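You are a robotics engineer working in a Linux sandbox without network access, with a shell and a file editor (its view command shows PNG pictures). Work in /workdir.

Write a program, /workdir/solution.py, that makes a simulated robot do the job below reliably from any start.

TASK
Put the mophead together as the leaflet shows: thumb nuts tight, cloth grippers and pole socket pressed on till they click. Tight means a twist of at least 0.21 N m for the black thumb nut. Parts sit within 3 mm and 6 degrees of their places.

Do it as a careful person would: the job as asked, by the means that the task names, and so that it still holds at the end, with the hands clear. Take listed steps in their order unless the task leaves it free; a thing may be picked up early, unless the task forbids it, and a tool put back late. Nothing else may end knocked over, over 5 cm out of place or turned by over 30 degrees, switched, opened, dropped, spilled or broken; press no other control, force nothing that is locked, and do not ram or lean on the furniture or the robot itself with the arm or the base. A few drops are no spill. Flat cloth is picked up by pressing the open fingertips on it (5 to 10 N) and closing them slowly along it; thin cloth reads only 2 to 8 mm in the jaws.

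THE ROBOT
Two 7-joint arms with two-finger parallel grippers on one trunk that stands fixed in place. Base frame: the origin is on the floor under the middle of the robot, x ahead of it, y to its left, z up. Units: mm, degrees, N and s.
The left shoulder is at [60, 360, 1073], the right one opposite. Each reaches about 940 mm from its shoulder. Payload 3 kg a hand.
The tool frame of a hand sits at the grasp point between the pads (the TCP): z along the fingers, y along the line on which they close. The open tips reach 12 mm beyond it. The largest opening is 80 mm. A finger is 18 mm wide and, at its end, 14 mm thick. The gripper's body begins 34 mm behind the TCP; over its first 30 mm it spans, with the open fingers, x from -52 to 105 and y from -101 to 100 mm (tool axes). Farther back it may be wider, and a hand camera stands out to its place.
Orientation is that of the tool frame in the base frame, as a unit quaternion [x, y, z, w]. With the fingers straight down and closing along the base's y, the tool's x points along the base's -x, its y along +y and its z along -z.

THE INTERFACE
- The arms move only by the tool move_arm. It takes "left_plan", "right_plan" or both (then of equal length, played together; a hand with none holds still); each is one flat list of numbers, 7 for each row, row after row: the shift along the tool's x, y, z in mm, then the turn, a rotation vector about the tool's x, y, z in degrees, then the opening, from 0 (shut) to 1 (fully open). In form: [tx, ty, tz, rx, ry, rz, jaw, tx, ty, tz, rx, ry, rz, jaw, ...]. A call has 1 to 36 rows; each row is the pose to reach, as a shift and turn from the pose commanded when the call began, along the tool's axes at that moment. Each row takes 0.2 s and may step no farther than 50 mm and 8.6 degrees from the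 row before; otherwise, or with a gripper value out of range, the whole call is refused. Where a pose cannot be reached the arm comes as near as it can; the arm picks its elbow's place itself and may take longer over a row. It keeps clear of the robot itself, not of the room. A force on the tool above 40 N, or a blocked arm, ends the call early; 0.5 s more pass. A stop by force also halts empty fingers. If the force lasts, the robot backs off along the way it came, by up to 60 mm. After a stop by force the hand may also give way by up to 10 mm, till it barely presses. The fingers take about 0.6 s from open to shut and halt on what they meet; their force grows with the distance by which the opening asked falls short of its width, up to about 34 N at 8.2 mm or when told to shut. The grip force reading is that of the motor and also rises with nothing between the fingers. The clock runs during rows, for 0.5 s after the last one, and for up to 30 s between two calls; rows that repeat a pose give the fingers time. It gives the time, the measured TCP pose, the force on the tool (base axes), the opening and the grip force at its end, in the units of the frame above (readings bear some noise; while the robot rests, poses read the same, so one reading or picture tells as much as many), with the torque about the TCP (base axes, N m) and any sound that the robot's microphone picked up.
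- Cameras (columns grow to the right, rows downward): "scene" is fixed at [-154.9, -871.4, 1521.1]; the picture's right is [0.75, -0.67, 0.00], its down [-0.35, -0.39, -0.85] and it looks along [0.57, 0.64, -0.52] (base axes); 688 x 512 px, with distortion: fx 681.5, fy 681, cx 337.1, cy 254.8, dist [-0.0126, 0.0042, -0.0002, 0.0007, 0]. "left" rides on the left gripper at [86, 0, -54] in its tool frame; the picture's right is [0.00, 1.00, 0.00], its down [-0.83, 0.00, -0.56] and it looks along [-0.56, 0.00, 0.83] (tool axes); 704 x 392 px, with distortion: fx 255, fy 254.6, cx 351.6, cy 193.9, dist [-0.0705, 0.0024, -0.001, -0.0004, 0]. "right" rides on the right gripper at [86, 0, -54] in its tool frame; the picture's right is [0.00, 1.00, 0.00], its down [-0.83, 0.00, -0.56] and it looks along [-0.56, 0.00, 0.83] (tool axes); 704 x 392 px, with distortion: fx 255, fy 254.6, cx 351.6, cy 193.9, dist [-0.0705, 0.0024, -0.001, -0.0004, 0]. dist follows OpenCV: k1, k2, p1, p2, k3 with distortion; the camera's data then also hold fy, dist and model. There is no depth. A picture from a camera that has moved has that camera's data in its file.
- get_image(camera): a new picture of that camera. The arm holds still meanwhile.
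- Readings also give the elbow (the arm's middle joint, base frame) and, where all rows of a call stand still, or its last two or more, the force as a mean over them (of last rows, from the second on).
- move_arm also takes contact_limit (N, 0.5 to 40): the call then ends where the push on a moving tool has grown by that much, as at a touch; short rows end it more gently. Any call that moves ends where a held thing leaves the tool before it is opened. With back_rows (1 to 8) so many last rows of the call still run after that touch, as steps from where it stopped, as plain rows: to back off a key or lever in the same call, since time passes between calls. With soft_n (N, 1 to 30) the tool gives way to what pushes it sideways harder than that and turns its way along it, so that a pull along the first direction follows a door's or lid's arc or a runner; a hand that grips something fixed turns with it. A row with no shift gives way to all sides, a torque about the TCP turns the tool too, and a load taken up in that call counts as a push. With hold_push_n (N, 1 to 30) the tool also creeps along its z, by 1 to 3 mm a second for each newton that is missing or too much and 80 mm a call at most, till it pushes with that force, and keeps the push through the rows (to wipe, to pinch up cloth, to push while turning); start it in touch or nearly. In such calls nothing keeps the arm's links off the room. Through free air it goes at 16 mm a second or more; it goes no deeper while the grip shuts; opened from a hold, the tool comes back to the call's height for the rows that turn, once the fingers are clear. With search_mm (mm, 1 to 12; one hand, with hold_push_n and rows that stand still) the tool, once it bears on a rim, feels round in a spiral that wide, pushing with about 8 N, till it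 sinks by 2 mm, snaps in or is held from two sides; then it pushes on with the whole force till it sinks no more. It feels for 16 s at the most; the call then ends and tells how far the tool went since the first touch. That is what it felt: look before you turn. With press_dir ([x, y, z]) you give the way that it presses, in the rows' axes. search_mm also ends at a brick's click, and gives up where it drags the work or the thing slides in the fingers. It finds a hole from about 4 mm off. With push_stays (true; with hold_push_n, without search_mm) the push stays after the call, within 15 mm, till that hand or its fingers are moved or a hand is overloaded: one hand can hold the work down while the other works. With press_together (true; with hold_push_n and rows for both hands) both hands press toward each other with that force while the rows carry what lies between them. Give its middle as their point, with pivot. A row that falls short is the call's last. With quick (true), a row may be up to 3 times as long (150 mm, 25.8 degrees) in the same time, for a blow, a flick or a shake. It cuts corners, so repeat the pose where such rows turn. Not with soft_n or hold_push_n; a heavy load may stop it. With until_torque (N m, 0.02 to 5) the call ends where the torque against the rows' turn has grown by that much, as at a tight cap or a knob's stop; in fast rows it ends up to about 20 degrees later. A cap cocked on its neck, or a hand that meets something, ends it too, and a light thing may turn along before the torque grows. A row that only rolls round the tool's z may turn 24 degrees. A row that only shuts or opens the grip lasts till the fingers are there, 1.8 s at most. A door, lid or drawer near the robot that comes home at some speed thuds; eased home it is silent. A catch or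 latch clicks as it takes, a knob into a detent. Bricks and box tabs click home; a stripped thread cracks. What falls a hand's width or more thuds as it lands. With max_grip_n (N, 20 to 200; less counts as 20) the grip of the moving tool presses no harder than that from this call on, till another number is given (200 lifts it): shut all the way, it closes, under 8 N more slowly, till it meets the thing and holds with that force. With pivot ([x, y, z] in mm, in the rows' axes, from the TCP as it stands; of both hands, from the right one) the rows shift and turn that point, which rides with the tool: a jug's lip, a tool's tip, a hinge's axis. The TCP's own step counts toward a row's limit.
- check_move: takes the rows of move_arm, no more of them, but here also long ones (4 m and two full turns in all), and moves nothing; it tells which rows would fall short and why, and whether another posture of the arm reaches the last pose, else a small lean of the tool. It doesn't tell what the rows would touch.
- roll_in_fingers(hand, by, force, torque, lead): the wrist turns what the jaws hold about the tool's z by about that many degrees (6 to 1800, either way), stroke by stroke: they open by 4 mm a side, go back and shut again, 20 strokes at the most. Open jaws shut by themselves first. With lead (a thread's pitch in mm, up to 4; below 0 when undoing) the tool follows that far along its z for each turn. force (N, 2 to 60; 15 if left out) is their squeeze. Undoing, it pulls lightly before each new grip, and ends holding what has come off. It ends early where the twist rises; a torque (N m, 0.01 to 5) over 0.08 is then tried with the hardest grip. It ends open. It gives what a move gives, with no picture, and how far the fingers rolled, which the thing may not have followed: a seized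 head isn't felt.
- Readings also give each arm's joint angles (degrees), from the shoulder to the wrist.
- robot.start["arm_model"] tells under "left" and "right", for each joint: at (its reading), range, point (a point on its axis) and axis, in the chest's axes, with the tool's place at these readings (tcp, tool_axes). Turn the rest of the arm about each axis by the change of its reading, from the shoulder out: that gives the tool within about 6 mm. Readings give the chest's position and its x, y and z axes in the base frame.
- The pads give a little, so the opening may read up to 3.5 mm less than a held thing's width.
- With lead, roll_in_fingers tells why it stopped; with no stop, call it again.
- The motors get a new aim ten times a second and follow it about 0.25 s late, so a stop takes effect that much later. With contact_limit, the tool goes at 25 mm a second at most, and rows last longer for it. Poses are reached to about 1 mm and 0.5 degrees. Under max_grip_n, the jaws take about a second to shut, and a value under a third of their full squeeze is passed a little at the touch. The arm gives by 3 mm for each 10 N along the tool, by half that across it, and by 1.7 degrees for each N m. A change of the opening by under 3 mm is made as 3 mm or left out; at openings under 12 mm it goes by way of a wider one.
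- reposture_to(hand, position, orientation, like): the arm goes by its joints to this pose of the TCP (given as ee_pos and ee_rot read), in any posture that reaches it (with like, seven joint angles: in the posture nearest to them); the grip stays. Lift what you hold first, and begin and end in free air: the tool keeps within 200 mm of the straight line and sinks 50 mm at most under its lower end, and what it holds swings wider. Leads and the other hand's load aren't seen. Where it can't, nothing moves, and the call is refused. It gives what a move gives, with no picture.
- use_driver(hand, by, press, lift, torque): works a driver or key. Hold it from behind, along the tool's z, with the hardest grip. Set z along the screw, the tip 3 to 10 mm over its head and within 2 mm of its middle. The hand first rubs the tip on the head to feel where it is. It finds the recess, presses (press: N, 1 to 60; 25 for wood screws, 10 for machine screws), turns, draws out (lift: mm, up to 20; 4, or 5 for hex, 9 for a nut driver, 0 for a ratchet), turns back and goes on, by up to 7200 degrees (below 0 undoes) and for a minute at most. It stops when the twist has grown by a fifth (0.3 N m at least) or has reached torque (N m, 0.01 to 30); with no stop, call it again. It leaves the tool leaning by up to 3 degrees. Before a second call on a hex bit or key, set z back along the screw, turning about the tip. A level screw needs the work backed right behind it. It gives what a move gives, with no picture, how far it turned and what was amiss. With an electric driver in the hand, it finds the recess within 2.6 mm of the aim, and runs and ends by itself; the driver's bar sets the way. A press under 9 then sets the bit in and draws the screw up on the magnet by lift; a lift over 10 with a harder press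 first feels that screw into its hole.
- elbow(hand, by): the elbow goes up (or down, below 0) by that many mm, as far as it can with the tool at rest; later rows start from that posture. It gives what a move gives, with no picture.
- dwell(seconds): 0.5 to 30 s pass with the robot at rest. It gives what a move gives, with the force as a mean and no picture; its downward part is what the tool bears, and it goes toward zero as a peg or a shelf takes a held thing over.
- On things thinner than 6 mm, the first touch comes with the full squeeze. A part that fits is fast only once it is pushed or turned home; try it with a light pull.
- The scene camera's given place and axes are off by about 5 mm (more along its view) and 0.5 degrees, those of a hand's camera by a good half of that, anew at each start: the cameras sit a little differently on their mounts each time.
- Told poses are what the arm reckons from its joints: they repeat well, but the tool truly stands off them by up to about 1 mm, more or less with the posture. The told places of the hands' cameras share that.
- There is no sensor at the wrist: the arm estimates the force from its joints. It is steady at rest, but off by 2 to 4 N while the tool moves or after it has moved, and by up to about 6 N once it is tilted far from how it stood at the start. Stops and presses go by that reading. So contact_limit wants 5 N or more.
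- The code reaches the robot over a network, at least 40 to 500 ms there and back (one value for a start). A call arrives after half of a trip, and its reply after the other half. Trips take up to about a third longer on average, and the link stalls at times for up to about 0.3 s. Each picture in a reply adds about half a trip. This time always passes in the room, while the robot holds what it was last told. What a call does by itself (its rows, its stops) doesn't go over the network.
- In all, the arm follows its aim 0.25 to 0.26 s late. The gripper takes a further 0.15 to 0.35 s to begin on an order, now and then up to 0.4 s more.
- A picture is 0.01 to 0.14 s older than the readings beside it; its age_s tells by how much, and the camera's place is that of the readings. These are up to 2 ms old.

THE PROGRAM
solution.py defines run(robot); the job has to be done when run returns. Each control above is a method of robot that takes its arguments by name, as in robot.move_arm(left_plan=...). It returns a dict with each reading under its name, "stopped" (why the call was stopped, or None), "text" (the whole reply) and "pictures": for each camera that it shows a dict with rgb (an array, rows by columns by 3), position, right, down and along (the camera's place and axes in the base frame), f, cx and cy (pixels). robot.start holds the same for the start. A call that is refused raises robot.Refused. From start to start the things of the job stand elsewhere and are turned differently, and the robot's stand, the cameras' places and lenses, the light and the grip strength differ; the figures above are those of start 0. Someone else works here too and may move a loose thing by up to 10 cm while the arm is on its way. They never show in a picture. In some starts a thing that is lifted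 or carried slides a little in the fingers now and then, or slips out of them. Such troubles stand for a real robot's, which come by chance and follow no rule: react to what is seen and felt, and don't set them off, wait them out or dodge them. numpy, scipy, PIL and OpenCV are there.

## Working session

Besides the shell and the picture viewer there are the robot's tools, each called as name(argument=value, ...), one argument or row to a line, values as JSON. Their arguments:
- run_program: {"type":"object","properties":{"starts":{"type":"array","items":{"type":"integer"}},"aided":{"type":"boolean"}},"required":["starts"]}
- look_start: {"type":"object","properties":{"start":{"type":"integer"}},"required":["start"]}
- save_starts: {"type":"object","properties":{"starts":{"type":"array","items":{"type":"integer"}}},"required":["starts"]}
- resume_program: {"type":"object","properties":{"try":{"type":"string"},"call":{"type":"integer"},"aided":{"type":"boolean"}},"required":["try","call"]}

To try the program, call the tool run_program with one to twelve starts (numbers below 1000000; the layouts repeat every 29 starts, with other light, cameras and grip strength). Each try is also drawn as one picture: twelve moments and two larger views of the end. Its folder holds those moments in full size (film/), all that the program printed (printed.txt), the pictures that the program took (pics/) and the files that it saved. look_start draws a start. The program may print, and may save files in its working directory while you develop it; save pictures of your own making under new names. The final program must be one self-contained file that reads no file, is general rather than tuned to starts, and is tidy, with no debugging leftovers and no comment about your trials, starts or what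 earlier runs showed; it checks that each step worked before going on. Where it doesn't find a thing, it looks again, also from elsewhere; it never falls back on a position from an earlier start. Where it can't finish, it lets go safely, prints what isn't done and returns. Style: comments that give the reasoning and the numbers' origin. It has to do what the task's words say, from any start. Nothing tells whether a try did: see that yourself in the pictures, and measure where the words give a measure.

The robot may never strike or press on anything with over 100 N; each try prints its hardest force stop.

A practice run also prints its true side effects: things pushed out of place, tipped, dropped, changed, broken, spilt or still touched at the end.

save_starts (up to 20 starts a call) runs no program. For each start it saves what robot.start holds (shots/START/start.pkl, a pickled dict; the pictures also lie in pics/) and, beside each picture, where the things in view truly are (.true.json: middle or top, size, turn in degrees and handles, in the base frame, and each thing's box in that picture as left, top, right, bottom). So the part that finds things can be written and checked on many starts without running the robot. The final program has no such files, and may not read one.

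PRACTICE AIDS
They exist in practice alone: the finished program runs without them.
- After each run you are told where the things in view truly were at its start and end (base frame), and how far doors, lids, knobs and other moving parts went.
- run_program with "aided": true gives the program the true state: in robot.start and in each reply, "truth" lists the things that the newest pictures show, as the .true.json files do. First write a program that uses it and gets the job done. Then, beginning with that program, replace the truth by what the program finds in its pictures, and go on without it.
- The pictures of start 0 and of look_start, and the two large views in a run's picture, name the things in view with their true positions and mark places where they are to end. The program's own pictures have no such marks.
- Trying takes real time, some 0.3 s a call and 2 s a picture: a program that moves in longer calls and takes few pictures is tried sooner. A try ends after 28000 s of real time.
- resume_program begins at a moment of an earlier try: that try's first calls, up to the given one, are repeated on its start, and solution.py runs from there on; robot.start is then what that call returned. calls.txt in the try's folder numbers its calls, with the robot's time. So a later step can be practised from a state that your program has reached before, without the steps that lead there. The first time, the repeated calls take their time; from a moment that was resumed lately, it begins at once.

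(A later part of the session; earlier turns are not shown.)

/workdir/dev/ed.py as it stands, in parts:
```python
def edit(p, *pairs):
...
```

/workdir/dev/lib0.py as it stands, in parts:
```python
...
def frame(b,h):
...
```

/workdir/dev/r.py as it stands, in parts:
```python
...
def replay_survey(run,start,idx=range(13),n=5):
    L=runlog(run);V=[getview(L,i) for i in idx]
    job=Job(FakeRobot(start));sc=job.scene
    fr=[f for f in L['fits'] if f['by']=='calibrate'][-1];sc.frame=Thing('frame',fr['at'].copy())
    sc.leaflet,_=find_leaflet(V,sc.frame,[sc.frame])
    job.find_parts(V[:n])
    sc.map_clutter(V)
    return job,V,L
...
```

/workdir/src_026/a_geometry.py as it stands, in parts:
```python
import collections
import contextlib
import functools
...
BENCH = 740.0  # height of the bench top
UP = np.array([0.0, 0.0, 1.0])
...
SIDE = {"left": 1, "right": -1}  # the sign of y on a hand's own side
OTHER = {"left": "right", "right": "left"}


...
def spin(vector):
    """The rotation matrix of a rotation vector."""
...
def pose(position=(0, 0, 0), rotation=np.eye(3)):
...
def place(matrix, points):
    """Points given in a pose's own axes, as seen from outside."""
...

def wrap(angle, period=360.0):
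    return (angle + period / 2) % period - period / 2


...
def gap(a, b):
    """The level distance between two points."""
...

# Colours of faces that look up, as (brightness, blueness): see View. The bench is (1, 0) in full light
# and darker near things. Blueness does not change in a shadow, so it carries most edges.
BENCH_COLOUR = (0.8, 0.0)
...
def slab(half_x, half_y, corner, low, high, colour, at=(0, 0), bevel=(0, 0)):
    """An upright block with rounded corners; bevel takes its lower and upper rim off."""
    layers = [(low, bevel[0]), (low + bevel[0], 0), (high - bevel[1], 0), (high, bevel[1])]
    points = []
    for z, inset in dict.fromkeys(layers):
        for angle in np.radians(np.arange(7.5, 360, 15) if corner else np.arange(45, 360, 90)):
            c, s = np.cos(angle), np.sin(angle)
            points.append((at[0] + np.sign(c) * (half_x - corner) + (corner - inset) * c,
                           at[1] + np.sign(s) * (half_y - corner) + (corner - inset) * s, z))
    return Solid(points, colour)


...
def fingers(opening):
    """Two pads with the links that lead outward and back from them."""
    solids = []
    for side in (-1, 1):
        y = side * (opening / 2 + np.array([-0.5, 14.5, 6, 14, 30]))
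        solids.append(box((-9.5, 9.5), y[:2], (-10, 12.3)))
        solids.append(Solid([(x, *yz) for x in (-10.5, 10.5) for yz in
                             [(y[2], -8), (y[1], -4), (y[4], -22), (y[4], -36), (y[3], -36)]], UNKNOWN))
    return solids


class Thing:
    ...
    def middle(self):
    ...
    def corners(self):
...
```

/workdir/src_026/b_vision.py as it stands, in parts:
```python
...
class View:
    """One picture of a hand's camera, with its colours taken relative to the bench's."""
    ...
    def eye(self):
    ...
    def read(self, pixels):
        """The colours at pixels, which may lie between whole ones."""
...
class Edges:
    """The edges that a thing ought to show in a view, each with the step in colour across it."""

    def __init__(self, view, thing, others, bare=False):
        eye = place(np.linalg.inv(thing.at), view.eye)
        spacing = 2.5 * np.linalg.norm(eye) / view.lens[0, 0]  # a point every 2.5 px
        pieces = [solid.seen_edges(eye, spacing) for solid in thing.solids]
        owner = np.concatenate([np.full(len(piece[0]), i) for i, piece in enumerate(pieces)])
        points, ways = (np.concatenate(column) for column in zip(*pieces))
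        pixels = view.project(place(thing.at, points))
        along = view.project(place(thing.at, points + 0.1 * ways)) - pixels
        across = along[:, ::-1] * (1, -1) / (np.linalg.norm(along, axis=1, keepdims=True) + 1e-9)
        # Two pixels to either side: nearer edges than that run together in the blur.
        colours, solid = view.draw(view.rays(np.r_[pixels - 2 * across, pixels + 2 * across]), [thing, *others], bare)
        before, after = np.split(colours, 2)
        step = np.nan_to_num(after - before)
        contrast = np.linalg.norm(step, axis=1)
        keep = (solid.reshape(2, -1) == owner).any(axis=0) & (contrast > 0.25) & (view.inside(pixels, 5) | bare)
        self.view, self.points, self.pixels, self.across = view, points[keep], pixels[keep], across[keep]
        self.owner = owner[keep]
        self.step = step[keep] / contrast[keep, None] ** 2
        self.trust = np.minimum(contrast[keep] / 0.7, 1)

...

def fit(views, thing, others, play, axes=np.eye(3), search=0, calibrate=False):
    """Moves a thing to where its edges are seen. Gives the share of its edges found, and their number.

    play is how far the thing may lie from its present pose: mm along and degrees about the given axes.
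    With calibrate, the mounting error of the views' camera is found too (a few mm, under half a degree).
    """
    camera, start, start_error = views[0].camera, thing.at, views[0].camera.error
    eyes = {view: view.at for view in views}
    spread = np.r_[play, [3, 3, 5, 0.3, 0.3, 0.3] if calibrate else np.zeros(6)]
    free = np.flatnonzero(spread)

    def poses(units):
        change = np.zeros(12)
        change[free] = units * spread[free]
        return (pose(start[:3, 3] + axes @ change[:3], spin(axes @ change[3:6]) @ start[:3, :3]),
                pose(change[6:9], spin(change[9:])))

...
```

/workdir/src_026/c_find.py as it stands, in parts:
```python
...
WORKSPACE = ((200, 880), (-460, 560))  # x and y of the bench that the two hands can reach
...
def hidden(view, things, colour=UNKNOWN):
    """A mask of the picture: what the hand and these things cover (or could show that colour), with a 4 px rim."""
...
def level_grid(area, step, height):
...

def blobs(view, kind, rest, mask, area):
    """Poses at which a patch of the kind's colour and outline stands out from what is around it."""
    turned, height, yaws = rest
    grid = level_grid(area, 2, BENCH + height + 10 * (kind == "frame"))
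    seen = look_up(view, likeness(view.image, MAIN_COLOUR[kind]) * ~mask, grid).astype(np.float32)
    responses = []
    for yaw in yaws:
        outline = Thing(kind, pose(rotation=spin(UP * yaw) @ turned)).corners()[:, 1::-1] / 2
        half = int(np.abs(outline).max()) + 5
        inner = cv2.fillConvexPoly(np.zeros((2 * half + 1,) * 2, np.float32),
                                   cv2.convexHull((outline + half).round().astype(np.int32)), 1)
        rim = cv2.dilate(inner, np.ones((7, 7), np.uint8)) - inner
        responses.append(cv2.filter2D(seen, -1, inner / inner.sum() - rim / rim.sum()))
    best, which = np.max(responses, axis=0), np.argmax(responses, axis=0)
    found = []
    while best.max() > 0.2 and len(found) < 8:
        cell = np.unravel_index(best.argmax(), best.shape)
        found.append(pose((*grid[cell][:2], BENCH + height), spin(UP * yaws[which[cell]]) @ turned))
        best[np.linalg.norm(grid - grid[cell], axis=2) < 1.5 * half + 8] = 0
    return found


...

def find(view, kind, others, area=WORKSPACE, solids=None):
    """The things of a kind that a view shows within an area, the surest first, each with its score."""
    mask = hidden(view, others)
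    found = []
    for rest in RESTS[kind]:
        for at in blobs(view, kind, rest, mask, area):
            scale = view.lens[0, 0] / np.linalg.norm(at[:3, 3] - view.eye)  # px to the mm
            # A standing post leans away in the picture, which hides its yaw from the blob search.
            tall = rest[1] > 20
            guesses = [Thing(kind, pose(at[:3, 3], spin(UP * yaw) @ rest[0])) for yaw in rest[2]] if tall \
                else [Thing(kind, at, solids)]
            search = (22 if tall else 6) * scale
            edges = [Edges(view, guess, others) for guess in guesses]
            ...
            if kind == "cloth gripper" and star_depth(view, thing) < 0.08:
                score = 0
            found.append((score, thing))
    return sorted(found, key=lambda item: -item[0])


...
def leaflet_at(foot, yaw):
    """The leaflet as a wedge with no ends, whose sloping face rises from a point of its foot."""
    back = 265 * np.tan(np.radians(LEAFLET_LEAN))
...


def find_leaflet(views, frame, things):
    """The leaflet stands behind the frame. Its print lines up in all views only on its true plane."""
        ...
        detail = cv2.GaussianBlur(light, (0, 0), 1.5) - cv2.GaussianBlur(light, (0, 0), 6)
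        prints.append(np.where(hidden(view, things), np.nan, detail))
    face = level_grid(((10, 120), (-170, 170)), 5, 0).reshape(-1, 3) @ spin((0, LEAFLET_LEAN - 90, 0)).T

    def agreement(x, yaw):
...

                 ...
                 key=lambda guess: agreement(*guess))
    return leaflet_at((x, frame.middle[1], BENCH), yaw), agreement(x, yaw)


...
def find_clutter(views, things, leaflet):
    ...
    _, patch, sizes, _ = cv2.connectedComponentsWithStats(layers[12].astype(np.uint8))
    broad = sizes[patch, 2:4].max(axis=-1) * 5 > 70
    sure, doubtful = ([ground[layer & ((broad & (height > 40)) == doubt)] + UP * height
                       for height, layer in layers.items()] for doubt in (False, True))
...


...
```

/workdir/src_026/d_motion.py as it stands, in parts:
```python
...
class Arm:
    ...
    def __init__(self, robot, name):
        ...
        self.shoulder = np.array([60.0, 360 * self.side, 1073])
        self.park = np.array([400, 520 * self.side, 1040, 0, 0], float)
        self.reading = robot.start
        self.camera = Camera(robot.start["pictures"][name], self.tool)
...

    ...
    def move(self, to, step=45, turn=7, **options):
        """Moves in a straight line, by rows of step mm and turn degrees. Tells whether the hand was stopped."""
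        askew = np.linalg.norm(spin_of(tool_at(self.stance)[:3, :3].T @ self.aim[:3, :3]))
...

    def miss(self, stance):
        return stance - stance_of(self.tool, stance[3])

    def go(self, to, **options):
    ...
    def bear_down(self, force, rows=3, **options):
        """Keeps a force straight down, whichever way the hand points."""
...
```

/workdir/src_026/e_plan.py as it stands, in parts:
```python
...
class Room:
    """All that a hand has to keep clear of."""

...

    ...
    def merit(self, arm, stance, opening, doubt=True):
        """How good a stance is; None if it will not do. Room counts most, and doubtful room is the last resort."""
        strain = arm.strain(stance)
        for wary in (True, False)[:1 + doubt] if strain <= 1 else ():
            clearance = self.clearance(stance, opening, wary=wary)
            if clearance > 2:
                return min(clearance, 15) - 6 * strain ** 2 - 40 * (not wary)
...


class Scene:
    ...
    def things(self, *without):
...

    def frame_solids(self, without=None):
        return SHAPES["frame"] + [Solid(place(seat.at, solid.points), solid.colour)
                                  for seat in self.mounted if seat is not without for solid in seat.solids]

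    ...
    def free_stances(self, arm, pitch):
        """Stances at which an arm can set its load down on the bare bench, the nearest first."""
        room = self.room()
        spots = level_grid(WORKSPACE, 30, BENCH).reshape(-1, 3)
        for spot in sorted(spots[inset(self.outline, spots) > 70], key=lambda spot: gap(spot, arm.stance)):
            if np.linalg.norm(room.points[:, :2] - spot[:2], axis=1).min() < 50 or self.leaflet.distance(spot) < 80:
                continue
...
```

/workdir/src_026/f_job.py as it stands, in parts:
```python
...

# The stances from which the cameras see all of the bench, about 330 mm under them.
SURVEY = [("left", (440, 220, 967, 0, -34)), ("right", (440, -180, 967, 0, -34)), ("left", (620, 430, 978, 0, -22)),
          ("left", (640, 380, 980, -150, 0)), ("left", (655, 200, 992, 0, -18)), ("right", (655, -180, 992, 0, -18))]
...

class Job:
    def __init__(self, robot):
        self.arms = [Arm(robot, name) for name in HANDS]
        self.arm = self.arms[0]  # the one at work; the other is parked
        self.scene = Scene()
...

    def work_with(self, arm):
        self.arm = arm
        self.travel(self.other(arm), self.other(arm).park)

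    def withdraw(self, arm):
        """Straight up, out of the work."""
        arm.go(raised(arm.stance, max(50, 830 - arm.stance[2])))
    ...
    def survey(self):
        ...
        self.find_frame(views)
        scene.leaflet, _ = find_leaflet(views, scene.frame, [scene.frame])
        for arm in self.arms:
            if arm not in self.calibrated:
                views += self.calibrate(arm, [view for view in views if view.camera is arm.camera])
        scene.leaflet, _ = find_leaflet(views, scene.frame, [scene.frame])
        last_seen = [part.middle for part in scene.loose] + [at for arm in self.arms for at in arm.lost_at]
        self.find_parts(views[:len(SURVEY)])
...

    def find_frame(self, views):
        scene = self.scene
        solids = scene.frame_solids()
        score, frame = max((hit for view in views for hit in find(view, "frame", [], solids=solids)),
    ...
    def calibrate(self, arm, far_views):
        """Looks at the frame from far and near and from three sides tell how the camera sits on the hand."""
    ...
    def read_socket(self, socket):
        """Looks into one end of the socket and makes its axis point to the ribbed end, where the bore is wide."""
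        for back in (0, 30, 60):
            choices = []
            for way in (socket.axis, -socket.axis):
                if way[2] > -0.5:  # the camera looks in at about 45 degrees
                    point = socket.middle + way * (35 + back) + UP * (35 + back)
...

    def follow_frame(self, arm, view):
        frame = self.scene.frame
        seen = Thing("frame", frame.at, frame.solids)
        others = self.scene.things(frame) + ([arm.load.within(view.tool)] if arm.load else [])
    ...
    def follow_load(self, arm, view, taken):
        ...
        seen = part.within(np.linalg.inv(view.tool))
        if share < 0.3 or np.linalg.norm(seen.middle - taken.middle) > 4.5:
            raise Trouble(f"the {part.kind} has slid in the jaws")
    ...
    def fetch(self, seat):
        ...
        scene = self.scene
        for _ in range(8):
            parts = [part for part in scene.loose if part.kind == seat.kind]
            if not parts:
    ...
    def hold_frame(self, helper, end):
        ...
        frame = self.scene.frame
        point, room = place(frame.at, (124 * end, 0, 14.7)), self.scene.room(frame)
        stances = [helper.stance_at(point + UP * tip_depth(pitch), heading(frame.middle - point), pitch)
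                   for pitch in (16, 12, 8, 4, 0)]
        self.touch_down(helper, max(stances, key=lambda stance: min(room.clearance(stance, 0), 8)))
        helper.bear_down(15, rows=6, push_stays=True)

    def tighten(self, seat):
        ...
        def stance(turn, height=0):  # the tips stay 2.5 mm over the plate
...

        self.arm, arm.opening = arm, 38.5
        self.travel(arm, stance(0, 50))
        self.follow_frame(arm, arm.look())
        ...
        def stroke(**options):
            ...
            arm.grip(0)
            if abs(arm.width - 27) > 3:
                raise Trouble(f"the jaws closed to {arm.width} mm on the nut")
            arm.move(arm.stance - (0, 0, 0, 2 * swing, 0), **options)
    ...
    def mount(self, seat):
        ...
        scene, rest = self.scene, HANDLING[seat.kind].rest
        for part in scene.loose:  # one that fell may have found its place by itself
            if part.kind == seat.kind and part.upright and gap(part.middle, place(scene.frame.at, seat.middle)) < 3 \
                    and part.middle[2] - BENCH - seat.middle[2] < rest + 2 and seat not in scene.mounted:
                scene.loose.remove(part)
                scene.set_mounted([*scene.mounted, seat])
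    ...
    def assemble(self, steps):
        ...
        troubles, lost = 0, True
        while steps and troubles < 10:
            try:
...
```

```bash
cd /workdir && cat > /tmp/e3.py <<'EOF'
exec(open('/workdir/dev/ed.py').read())
edit('src/a_geometry.py',
('''import collections
''','''"""Puts the mophead together in the leaflet's order: four cloth grippers pressed into the frame, the swivel post,
the keeper plate, two thumb nuts screwed tight, the marker ring, and the pole socket pressed on with its ribs up.

Every part has a shape, which is fitted to the edges in the hand cameras' pictures: from high up to find the part,
from near by to take it, in the jaws to aim it, and in its seat to check the step. The last millimetres go by feel.
Whatever does not go as planned raises Trouble; the robot then looks over the bench anew and takes the step up again.
"""

import collections
'''),
('''OTHER = {"left": "right", "right": "left"}
''',''),
('''def wrap(angle, period=360.0):
    return (angle + period / 2) % period - period / 2
''','''def wrap(angle):
    return (angle + 180) % 360 - 180
'''),
('''    for z, inset in dict.fromkeys(layers):''','''    for z, cut in dict.fromkeys(layers):'''),
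('''(corner - inset) * c''','''(corner - cut) * c'''),
('''(corner - inset) * s''','''(corner - cut) * s'''),
('''# Colours of faces that look up, as (brightness, blueness): see View. The bench is (1, 0) in full light
# and darker near things. Blueness does not change in a shadow, so it carries most edges.''',
'''# Colours of faces that look up, read off the pictures as (brightness, blueness): see View. The bench is (1, 0)
# in full light and darker near things. Blueness does not change in a shadow, so it carries most edges.'''),
('''    """Two pads with the links that lead outward and back from them."""''',
 '''    """Two pads, 18 mm wide and 14 mm thick, with the links that lead outward and back from them."""'''),
)
edit('src/b_vision.py',
('''        self.owner = owner[keep]
''',''),
('''def fit(views, thing, others, play, axes=np.eye(3), search=0, calibrate=False):
    """Moves a thing to where its edges are seen. Gives the share of its edges found, and their number.

    play is how far the thing may lie from its present pose: mm along and degrees about the given axes.
    With calibrate, the mounting error of the views' camera is found too (a few mm, under half a degree).
    """''','''def fit(views, thing, others, play, search=0, calibrate=False):
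    """Moves a thing to where its edges are seen. Gives the share of its edges found, and their number.

    play is how far the thing may lie from its present pose, in mm along and degrees about the base's axes, and
    search how many pixels off it may appear. With calibrate, the mounting error of the views' camera is found too
    (a few mm, under half a degree). A thing that is there shows 0.7 to 1 of its edges; the frame from very near
    shows 0.55 and a part in the jaws' shadow 0.35. Chance gives about 0.25. The callers' limits lie in between.
    """'''),
('''pose(start[:3, 3] + axes @ change[:3], spin(axes @ change[3:6]) @ start[:3, :3])''','''pose(start[:3, 3] + change[:3], spin(change[3:6]) @ start[:3, :3])'''),
('''    """The edges that a thing ought to show in a view, each with the step in colour across it."""
''','''    """The edges that a thing ought to show in a view, each with the step in colour across it.

    With bare, those that the hand hides or that lie off the picture count too.
    """
'''),
)
edit('src/c_find.py',
('''def blobs(view, kind, rest, mask, area):''','''def blobs(view, kind, rest, mask):'''),
('''    turned, height, yaws = rest
    grid = level_grid(area, 2, BENCH + height + 10 * (kind == "frame"))''',
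'''    turn, height, yaws = rest
    grid = level_grid(WORKSPACE, 2, BENCH + height + 10 * (kind == "frame"))  # the frame's blue begins over its foot'''),
('''spin(UP * yaw) @ turned)).corners()''','''spin(UP * yaw) @ turn)).corners()'''),
('''spin(UP * yaws[which[cell]]) @ turned))''','''spin(UP * yaws[which[cell]]) @ turn))'''),
('''def find(view, kind, others, area=WORKSPACE, solids=None):
    """The things of a kind that a view shows within an area, the surest first, each with its score."""''',
'''def find(view, kind, others, solids=None):
    """The things of a kind that a view shows, each with its score: edges, colour and enough of it in sight."""'''),
('''blobs(view, kind, rest, mask, area):
            scale''','''blobs(view, kind, rest, mask):
            scale'''),
('''                score = 0
            found.append((score, thing))
    return sorted(found, key=lambda item: -item[0])''','''                score = 0  # a plain white cap, or a gripper on its back
            found.append((score, thing))
    return found'''),
('''def find_leaflet(views, frame, things):''','''def find_leaflet(views, frame):'''),
('''np.where(hidden(view, things), np.nan, detail)''','''np.where(hidden(view, [frame]), np.nan, detail)'''),
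('''    return leaflet_at((x, frame.middle[1], BENCH), yaw), agreement(x, yaw)''','''    return leaflet_at((x, frame.middle[1], BENCH), yaw)'''),
('''    """The leaflet as a wedge with no ends, whose sloping face rises from a point of its foot."""''',
 '''    """The leaflet as a wedge, 265 mm high and wider than it is, whose face rises from a point of its foot."""'''),
('''    broad = sizes[patch, 2:4].max(axis=-1) * 5 > 70
''','''    broad = sizes[patch, 2:4].max(axis=-1) * 5 > 70  # mm: more than any bottle, cup or round part
'''),
)
edit('src/d_motion.py',
('''        """Moves in a straight line, by rows of step mm and turn degrees. Tells whether the hand was stopped."""''',
 '''        """Moves in a straight line, by rows of step mm and turn degrees (the robot allows 50 and 8.6).

        Tells whether the hand was stopped.
        """'''),
('''        self.park = np.array([400, 520 * self.side, 1040, 0, 0], float)
''','''        self.park = np.array([400, 520 * self.side, 1040, 0, 0], float)  # high up, out of the other arm's way
'''),
('''    def miss(self, stance):
''','''    def miss(self, stance):
        """How far the hand, as measured, falls short of a stance."""
'''),
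)
edit('src/e_plan.py',
('''    """All that a hand has to keep clear of."""''','''    """All that a hand has to keep clear of. A wary hand keeps clear of the doubtful points too."""'''),
('''        """How good a stance is; None if it will not do. Room counts most, and doubtful room is the last resort."""
''','''        """How good a stance is; None if it will not do. Room counts most, and doubtful room is the last resort.

        Things and the hand are each known to about 1 mm, so 2 mm is the least room that will do.
        """
'''),
('''    def frame_solids(self, without=None):
''','''    def frame_solids(self, without=None):
        """The frame's shape with the mounted parts in it."""
'''),
('''        """Stances at which an arm can set its load down on the bare bench, the nearest first."""
''','''        """Stances at which an arm can set its load down on the bare bench, the nearest first.

        They leave it room to topple and be taken again: 70 mm to the edge, 50 to other things, 80 to the leaflet.
        """
'''),
)
edit('src/f_job.py',
('''# The stances from which the cameras see all of the bench, about 330 mm under them.
''','''# The stances from which the cameras see all of the workspace, about 330 mm under them, and most of it from
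# several sides. The hands stay over all that stands on the bench and short of the leaflet.
'''),
('''

class Job:
    def __init__''','''TRIES = 10  # for each step


class Job:
    """The robot at its work: what it knows, and the steps."""

    def __init__'''),
('''    def work_with(self, arm):
''','''    def work_with(self, arm):
        """Parks the other arm, as the arms' links are not part of the room."""
'''),
('''        """Straight up, out of the work."""''','''        """Straight up, out of the work; the tips end over the mounted post."""'''),
('''        scene.leaflet, _ = find_leaflet(views, scene.frame, [scene.frame])
        for arm in self.arms:
            if arm not in self.calibrated:
                views += self.calibrate(arm, [view for view in views if view.camera is arm.camera])
        scene.leaflet, _ = find_leaflet(views, scene.frame, [scene.frame])
''','''        scene.leaflet = find_leaflet(views, scene.frame)
        if len(self.calibrated) < len(self.arms):
            for arm in self.arms:
                if arm not in self.calibrated:
                    views += self.calibrate(arm, [view for view in views if view.camera is arm.camera])
            scene.leaflet = find_leaflet(views, scene.frame)
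'''),
('''    def find_frame(self, views):
''','''    def find_frame(self, views):
        """Finds the frame, with what is mounted on it, in the view that shows it best."""
'''),
('''        """Looks into one end of the socket and makes its axis point to the ribbed end, where the bore is wide."""
''','''        """Looks into one end of the socket and makes its axis point to the ribbed end, where the bore is wide.

        Where a lying one leaves no room for that, it is read once it has been stood up on a free spot.
        """
'''),
('''    def follow_frame(self, arm, view):
''','''    def follow_frame(self, arm, view):
        """Finds the frame anew: it is light and creeps, and the hand's error drops out if one view shows both."""
'''),
('''        if share < 0.3 or np.linalg.norm''','''        if share < 0.25 or np.linalg.norm'''),
('''        for _ in range(8):
            parts =''','''        for _ in range(8):  # making room, two quarter turns and the grasp itself, twice over
            parts ='''),
('''        point, room = place(frame.at, (124 * end, 0, 14.7)), self.scene.room(frame)
''','''        point = place(frame.at, (124 * end, 0, 14.7))  # on its top, between the cloth grippers and the rim
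        room = self.scene.room(frame)
'''),
('''        helper.bear_down(15, rows=6, push_stays=True)
''','''        helper.bear_down(15, rows=6, push_stays=True)  # 0.6 N m at the nut, 172 mm away, drags here with 3.5 N
'''),
('''        self.arm, arm.opening = arm, 38.5
''','''        self.arm, arm.opening = arm, 38.5  # 5 mm to either side of the nut, which keeps the fingers off the post
'''),
('''            if abs(arm.width - 27) > 3:
''','''            if abs(arm.width - 27) > 3:  # the nut's 28 mm, less what the pads give
'''),
('''        for part in scene.loose:  # one that fell may have found its place by itself
            if part.kind == seat.kind and part.upright and gap(part.middle, place(scene.frame.at, seat.middle)) < 3 \\
                    and part.middle[2] - BENCH - seat.middle[2] < rest + 2 and seat not in scene.mounted:
''','''        for part in list(scene.loose):  # one that fell may have found its place by itself
            off = part.middle - place(scene.frame.at, seat.middle)
            in_place = part.kind == seat.kind and part.upright and np.hypot(*off[:2]) < 3 and off[2] < rest + 2
            if in_place and seat not in scene.mounted:
'''),
('''        while steps and troubles < 10:''','''        while steps and troubles < TRIES:'''),
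('''        for arm in self.arms:
            if not arm.load and arm.opening == 0 and arm.width > 4:
''','''        for arm in self.arms:
            if not arm.load and arm.opening == 0 and arm.width > 4:  # shut on something that is not to be lifted
'''),
)
EOF
python /tmp/e3.py; sed -i 's/sc.leaflet,_=find_leaflet(V,sc.frame,\[sc.frame\])/sc.leaflet=find_leaflet(V,sc.frame)/' dev/r.py; ./build.sh final; awk 'length>120{print FILENAME": "FNR}' src/*.py; python /tmp/t1.py | head -3; sed -n '/^SURVEY/,/def travel/p' solution.py
```

```text
[('post', array([383., 273., 768.])), ('plate', array([370., 101., 756.])), ('socket', array([590.,  54., 754.])), ('cloth gripper', array([595., 251., 748.])), ('cloth gripper', array([483., 336., 748.])), ('ring', array([ 443., -141.,  746.])), ('nut', array([276., 141., 746.]))]
[]
0.77 [622. 469. 768.] 3.0 0 10
SURVEY = [("left", (440, 220, 967, 0, -34)), ("right", (440, -180, 967, 0, -34)), ("left", (620, 430, 978, 0, -22)),
          ("left", (640, 380, 980, -150, 0)), ("left", (655, 200, 992, 0, -18)), ("right", (655, -180, 992, 0, -18))]
NUT_RUN = 2160  # degrees: a nut that is set on its stud stands 6 mm over the plate, and the thread's pitch is 1 mm
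TRIES = 10  # for each step


class Job:
    """The robot at its work: what it knows, and the steps."""

    def __init__(self, robot):
        self.arms = [Arm(robot, name) for name in HANDS]
        self.arm = self.arms[0]  # the one at work; the other is parked
        self.scene = Scene()
        self.calibrated = []
        self.clicked = []  # the seats whose parts were heard to click home
        self.failed = []  # the stances of grasps that came to nothing

    # ----- getting about -----

    def travel(self, arm, to):
```

```bash
cd /workdir && sed -i 's/Chance gives about 0.25. The callers/Chance gives up to 0.25. The callers/' src/b_vision.py && ./build.sh final && awk 'length>120{print FILENAME": "FNR}' solution.py; ls shots | sort -n | tr '\n' ' '; echo; ls runs | sed 's/.*start//' | sort -nu | tr '\n' ' '; echo; grep -n "open(\|pickle\|truth\|import " solution.py; md5sum solution.py; cp -r src src_027
```

```text
0 1 2 3 4 5 6 7 8 9 10 11 12 13 14 15 16 17 18 19 20 21 22 23 24 25 26 27 28 
0 1 2 3 4 5 6 7 8 9 10 11 12 13 14 15 16 17 18 19 20 21 22 
9:import collections
10:import contextlib
11:import functools
12:import itertools
14:import cv2
15:import numpy as np
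16:from scipy.spatial import ConvexHull
17:from scipy.spatial.transform import Rotation
931be9fae45deebaae1f6fde203cf9d4  solution.py
```

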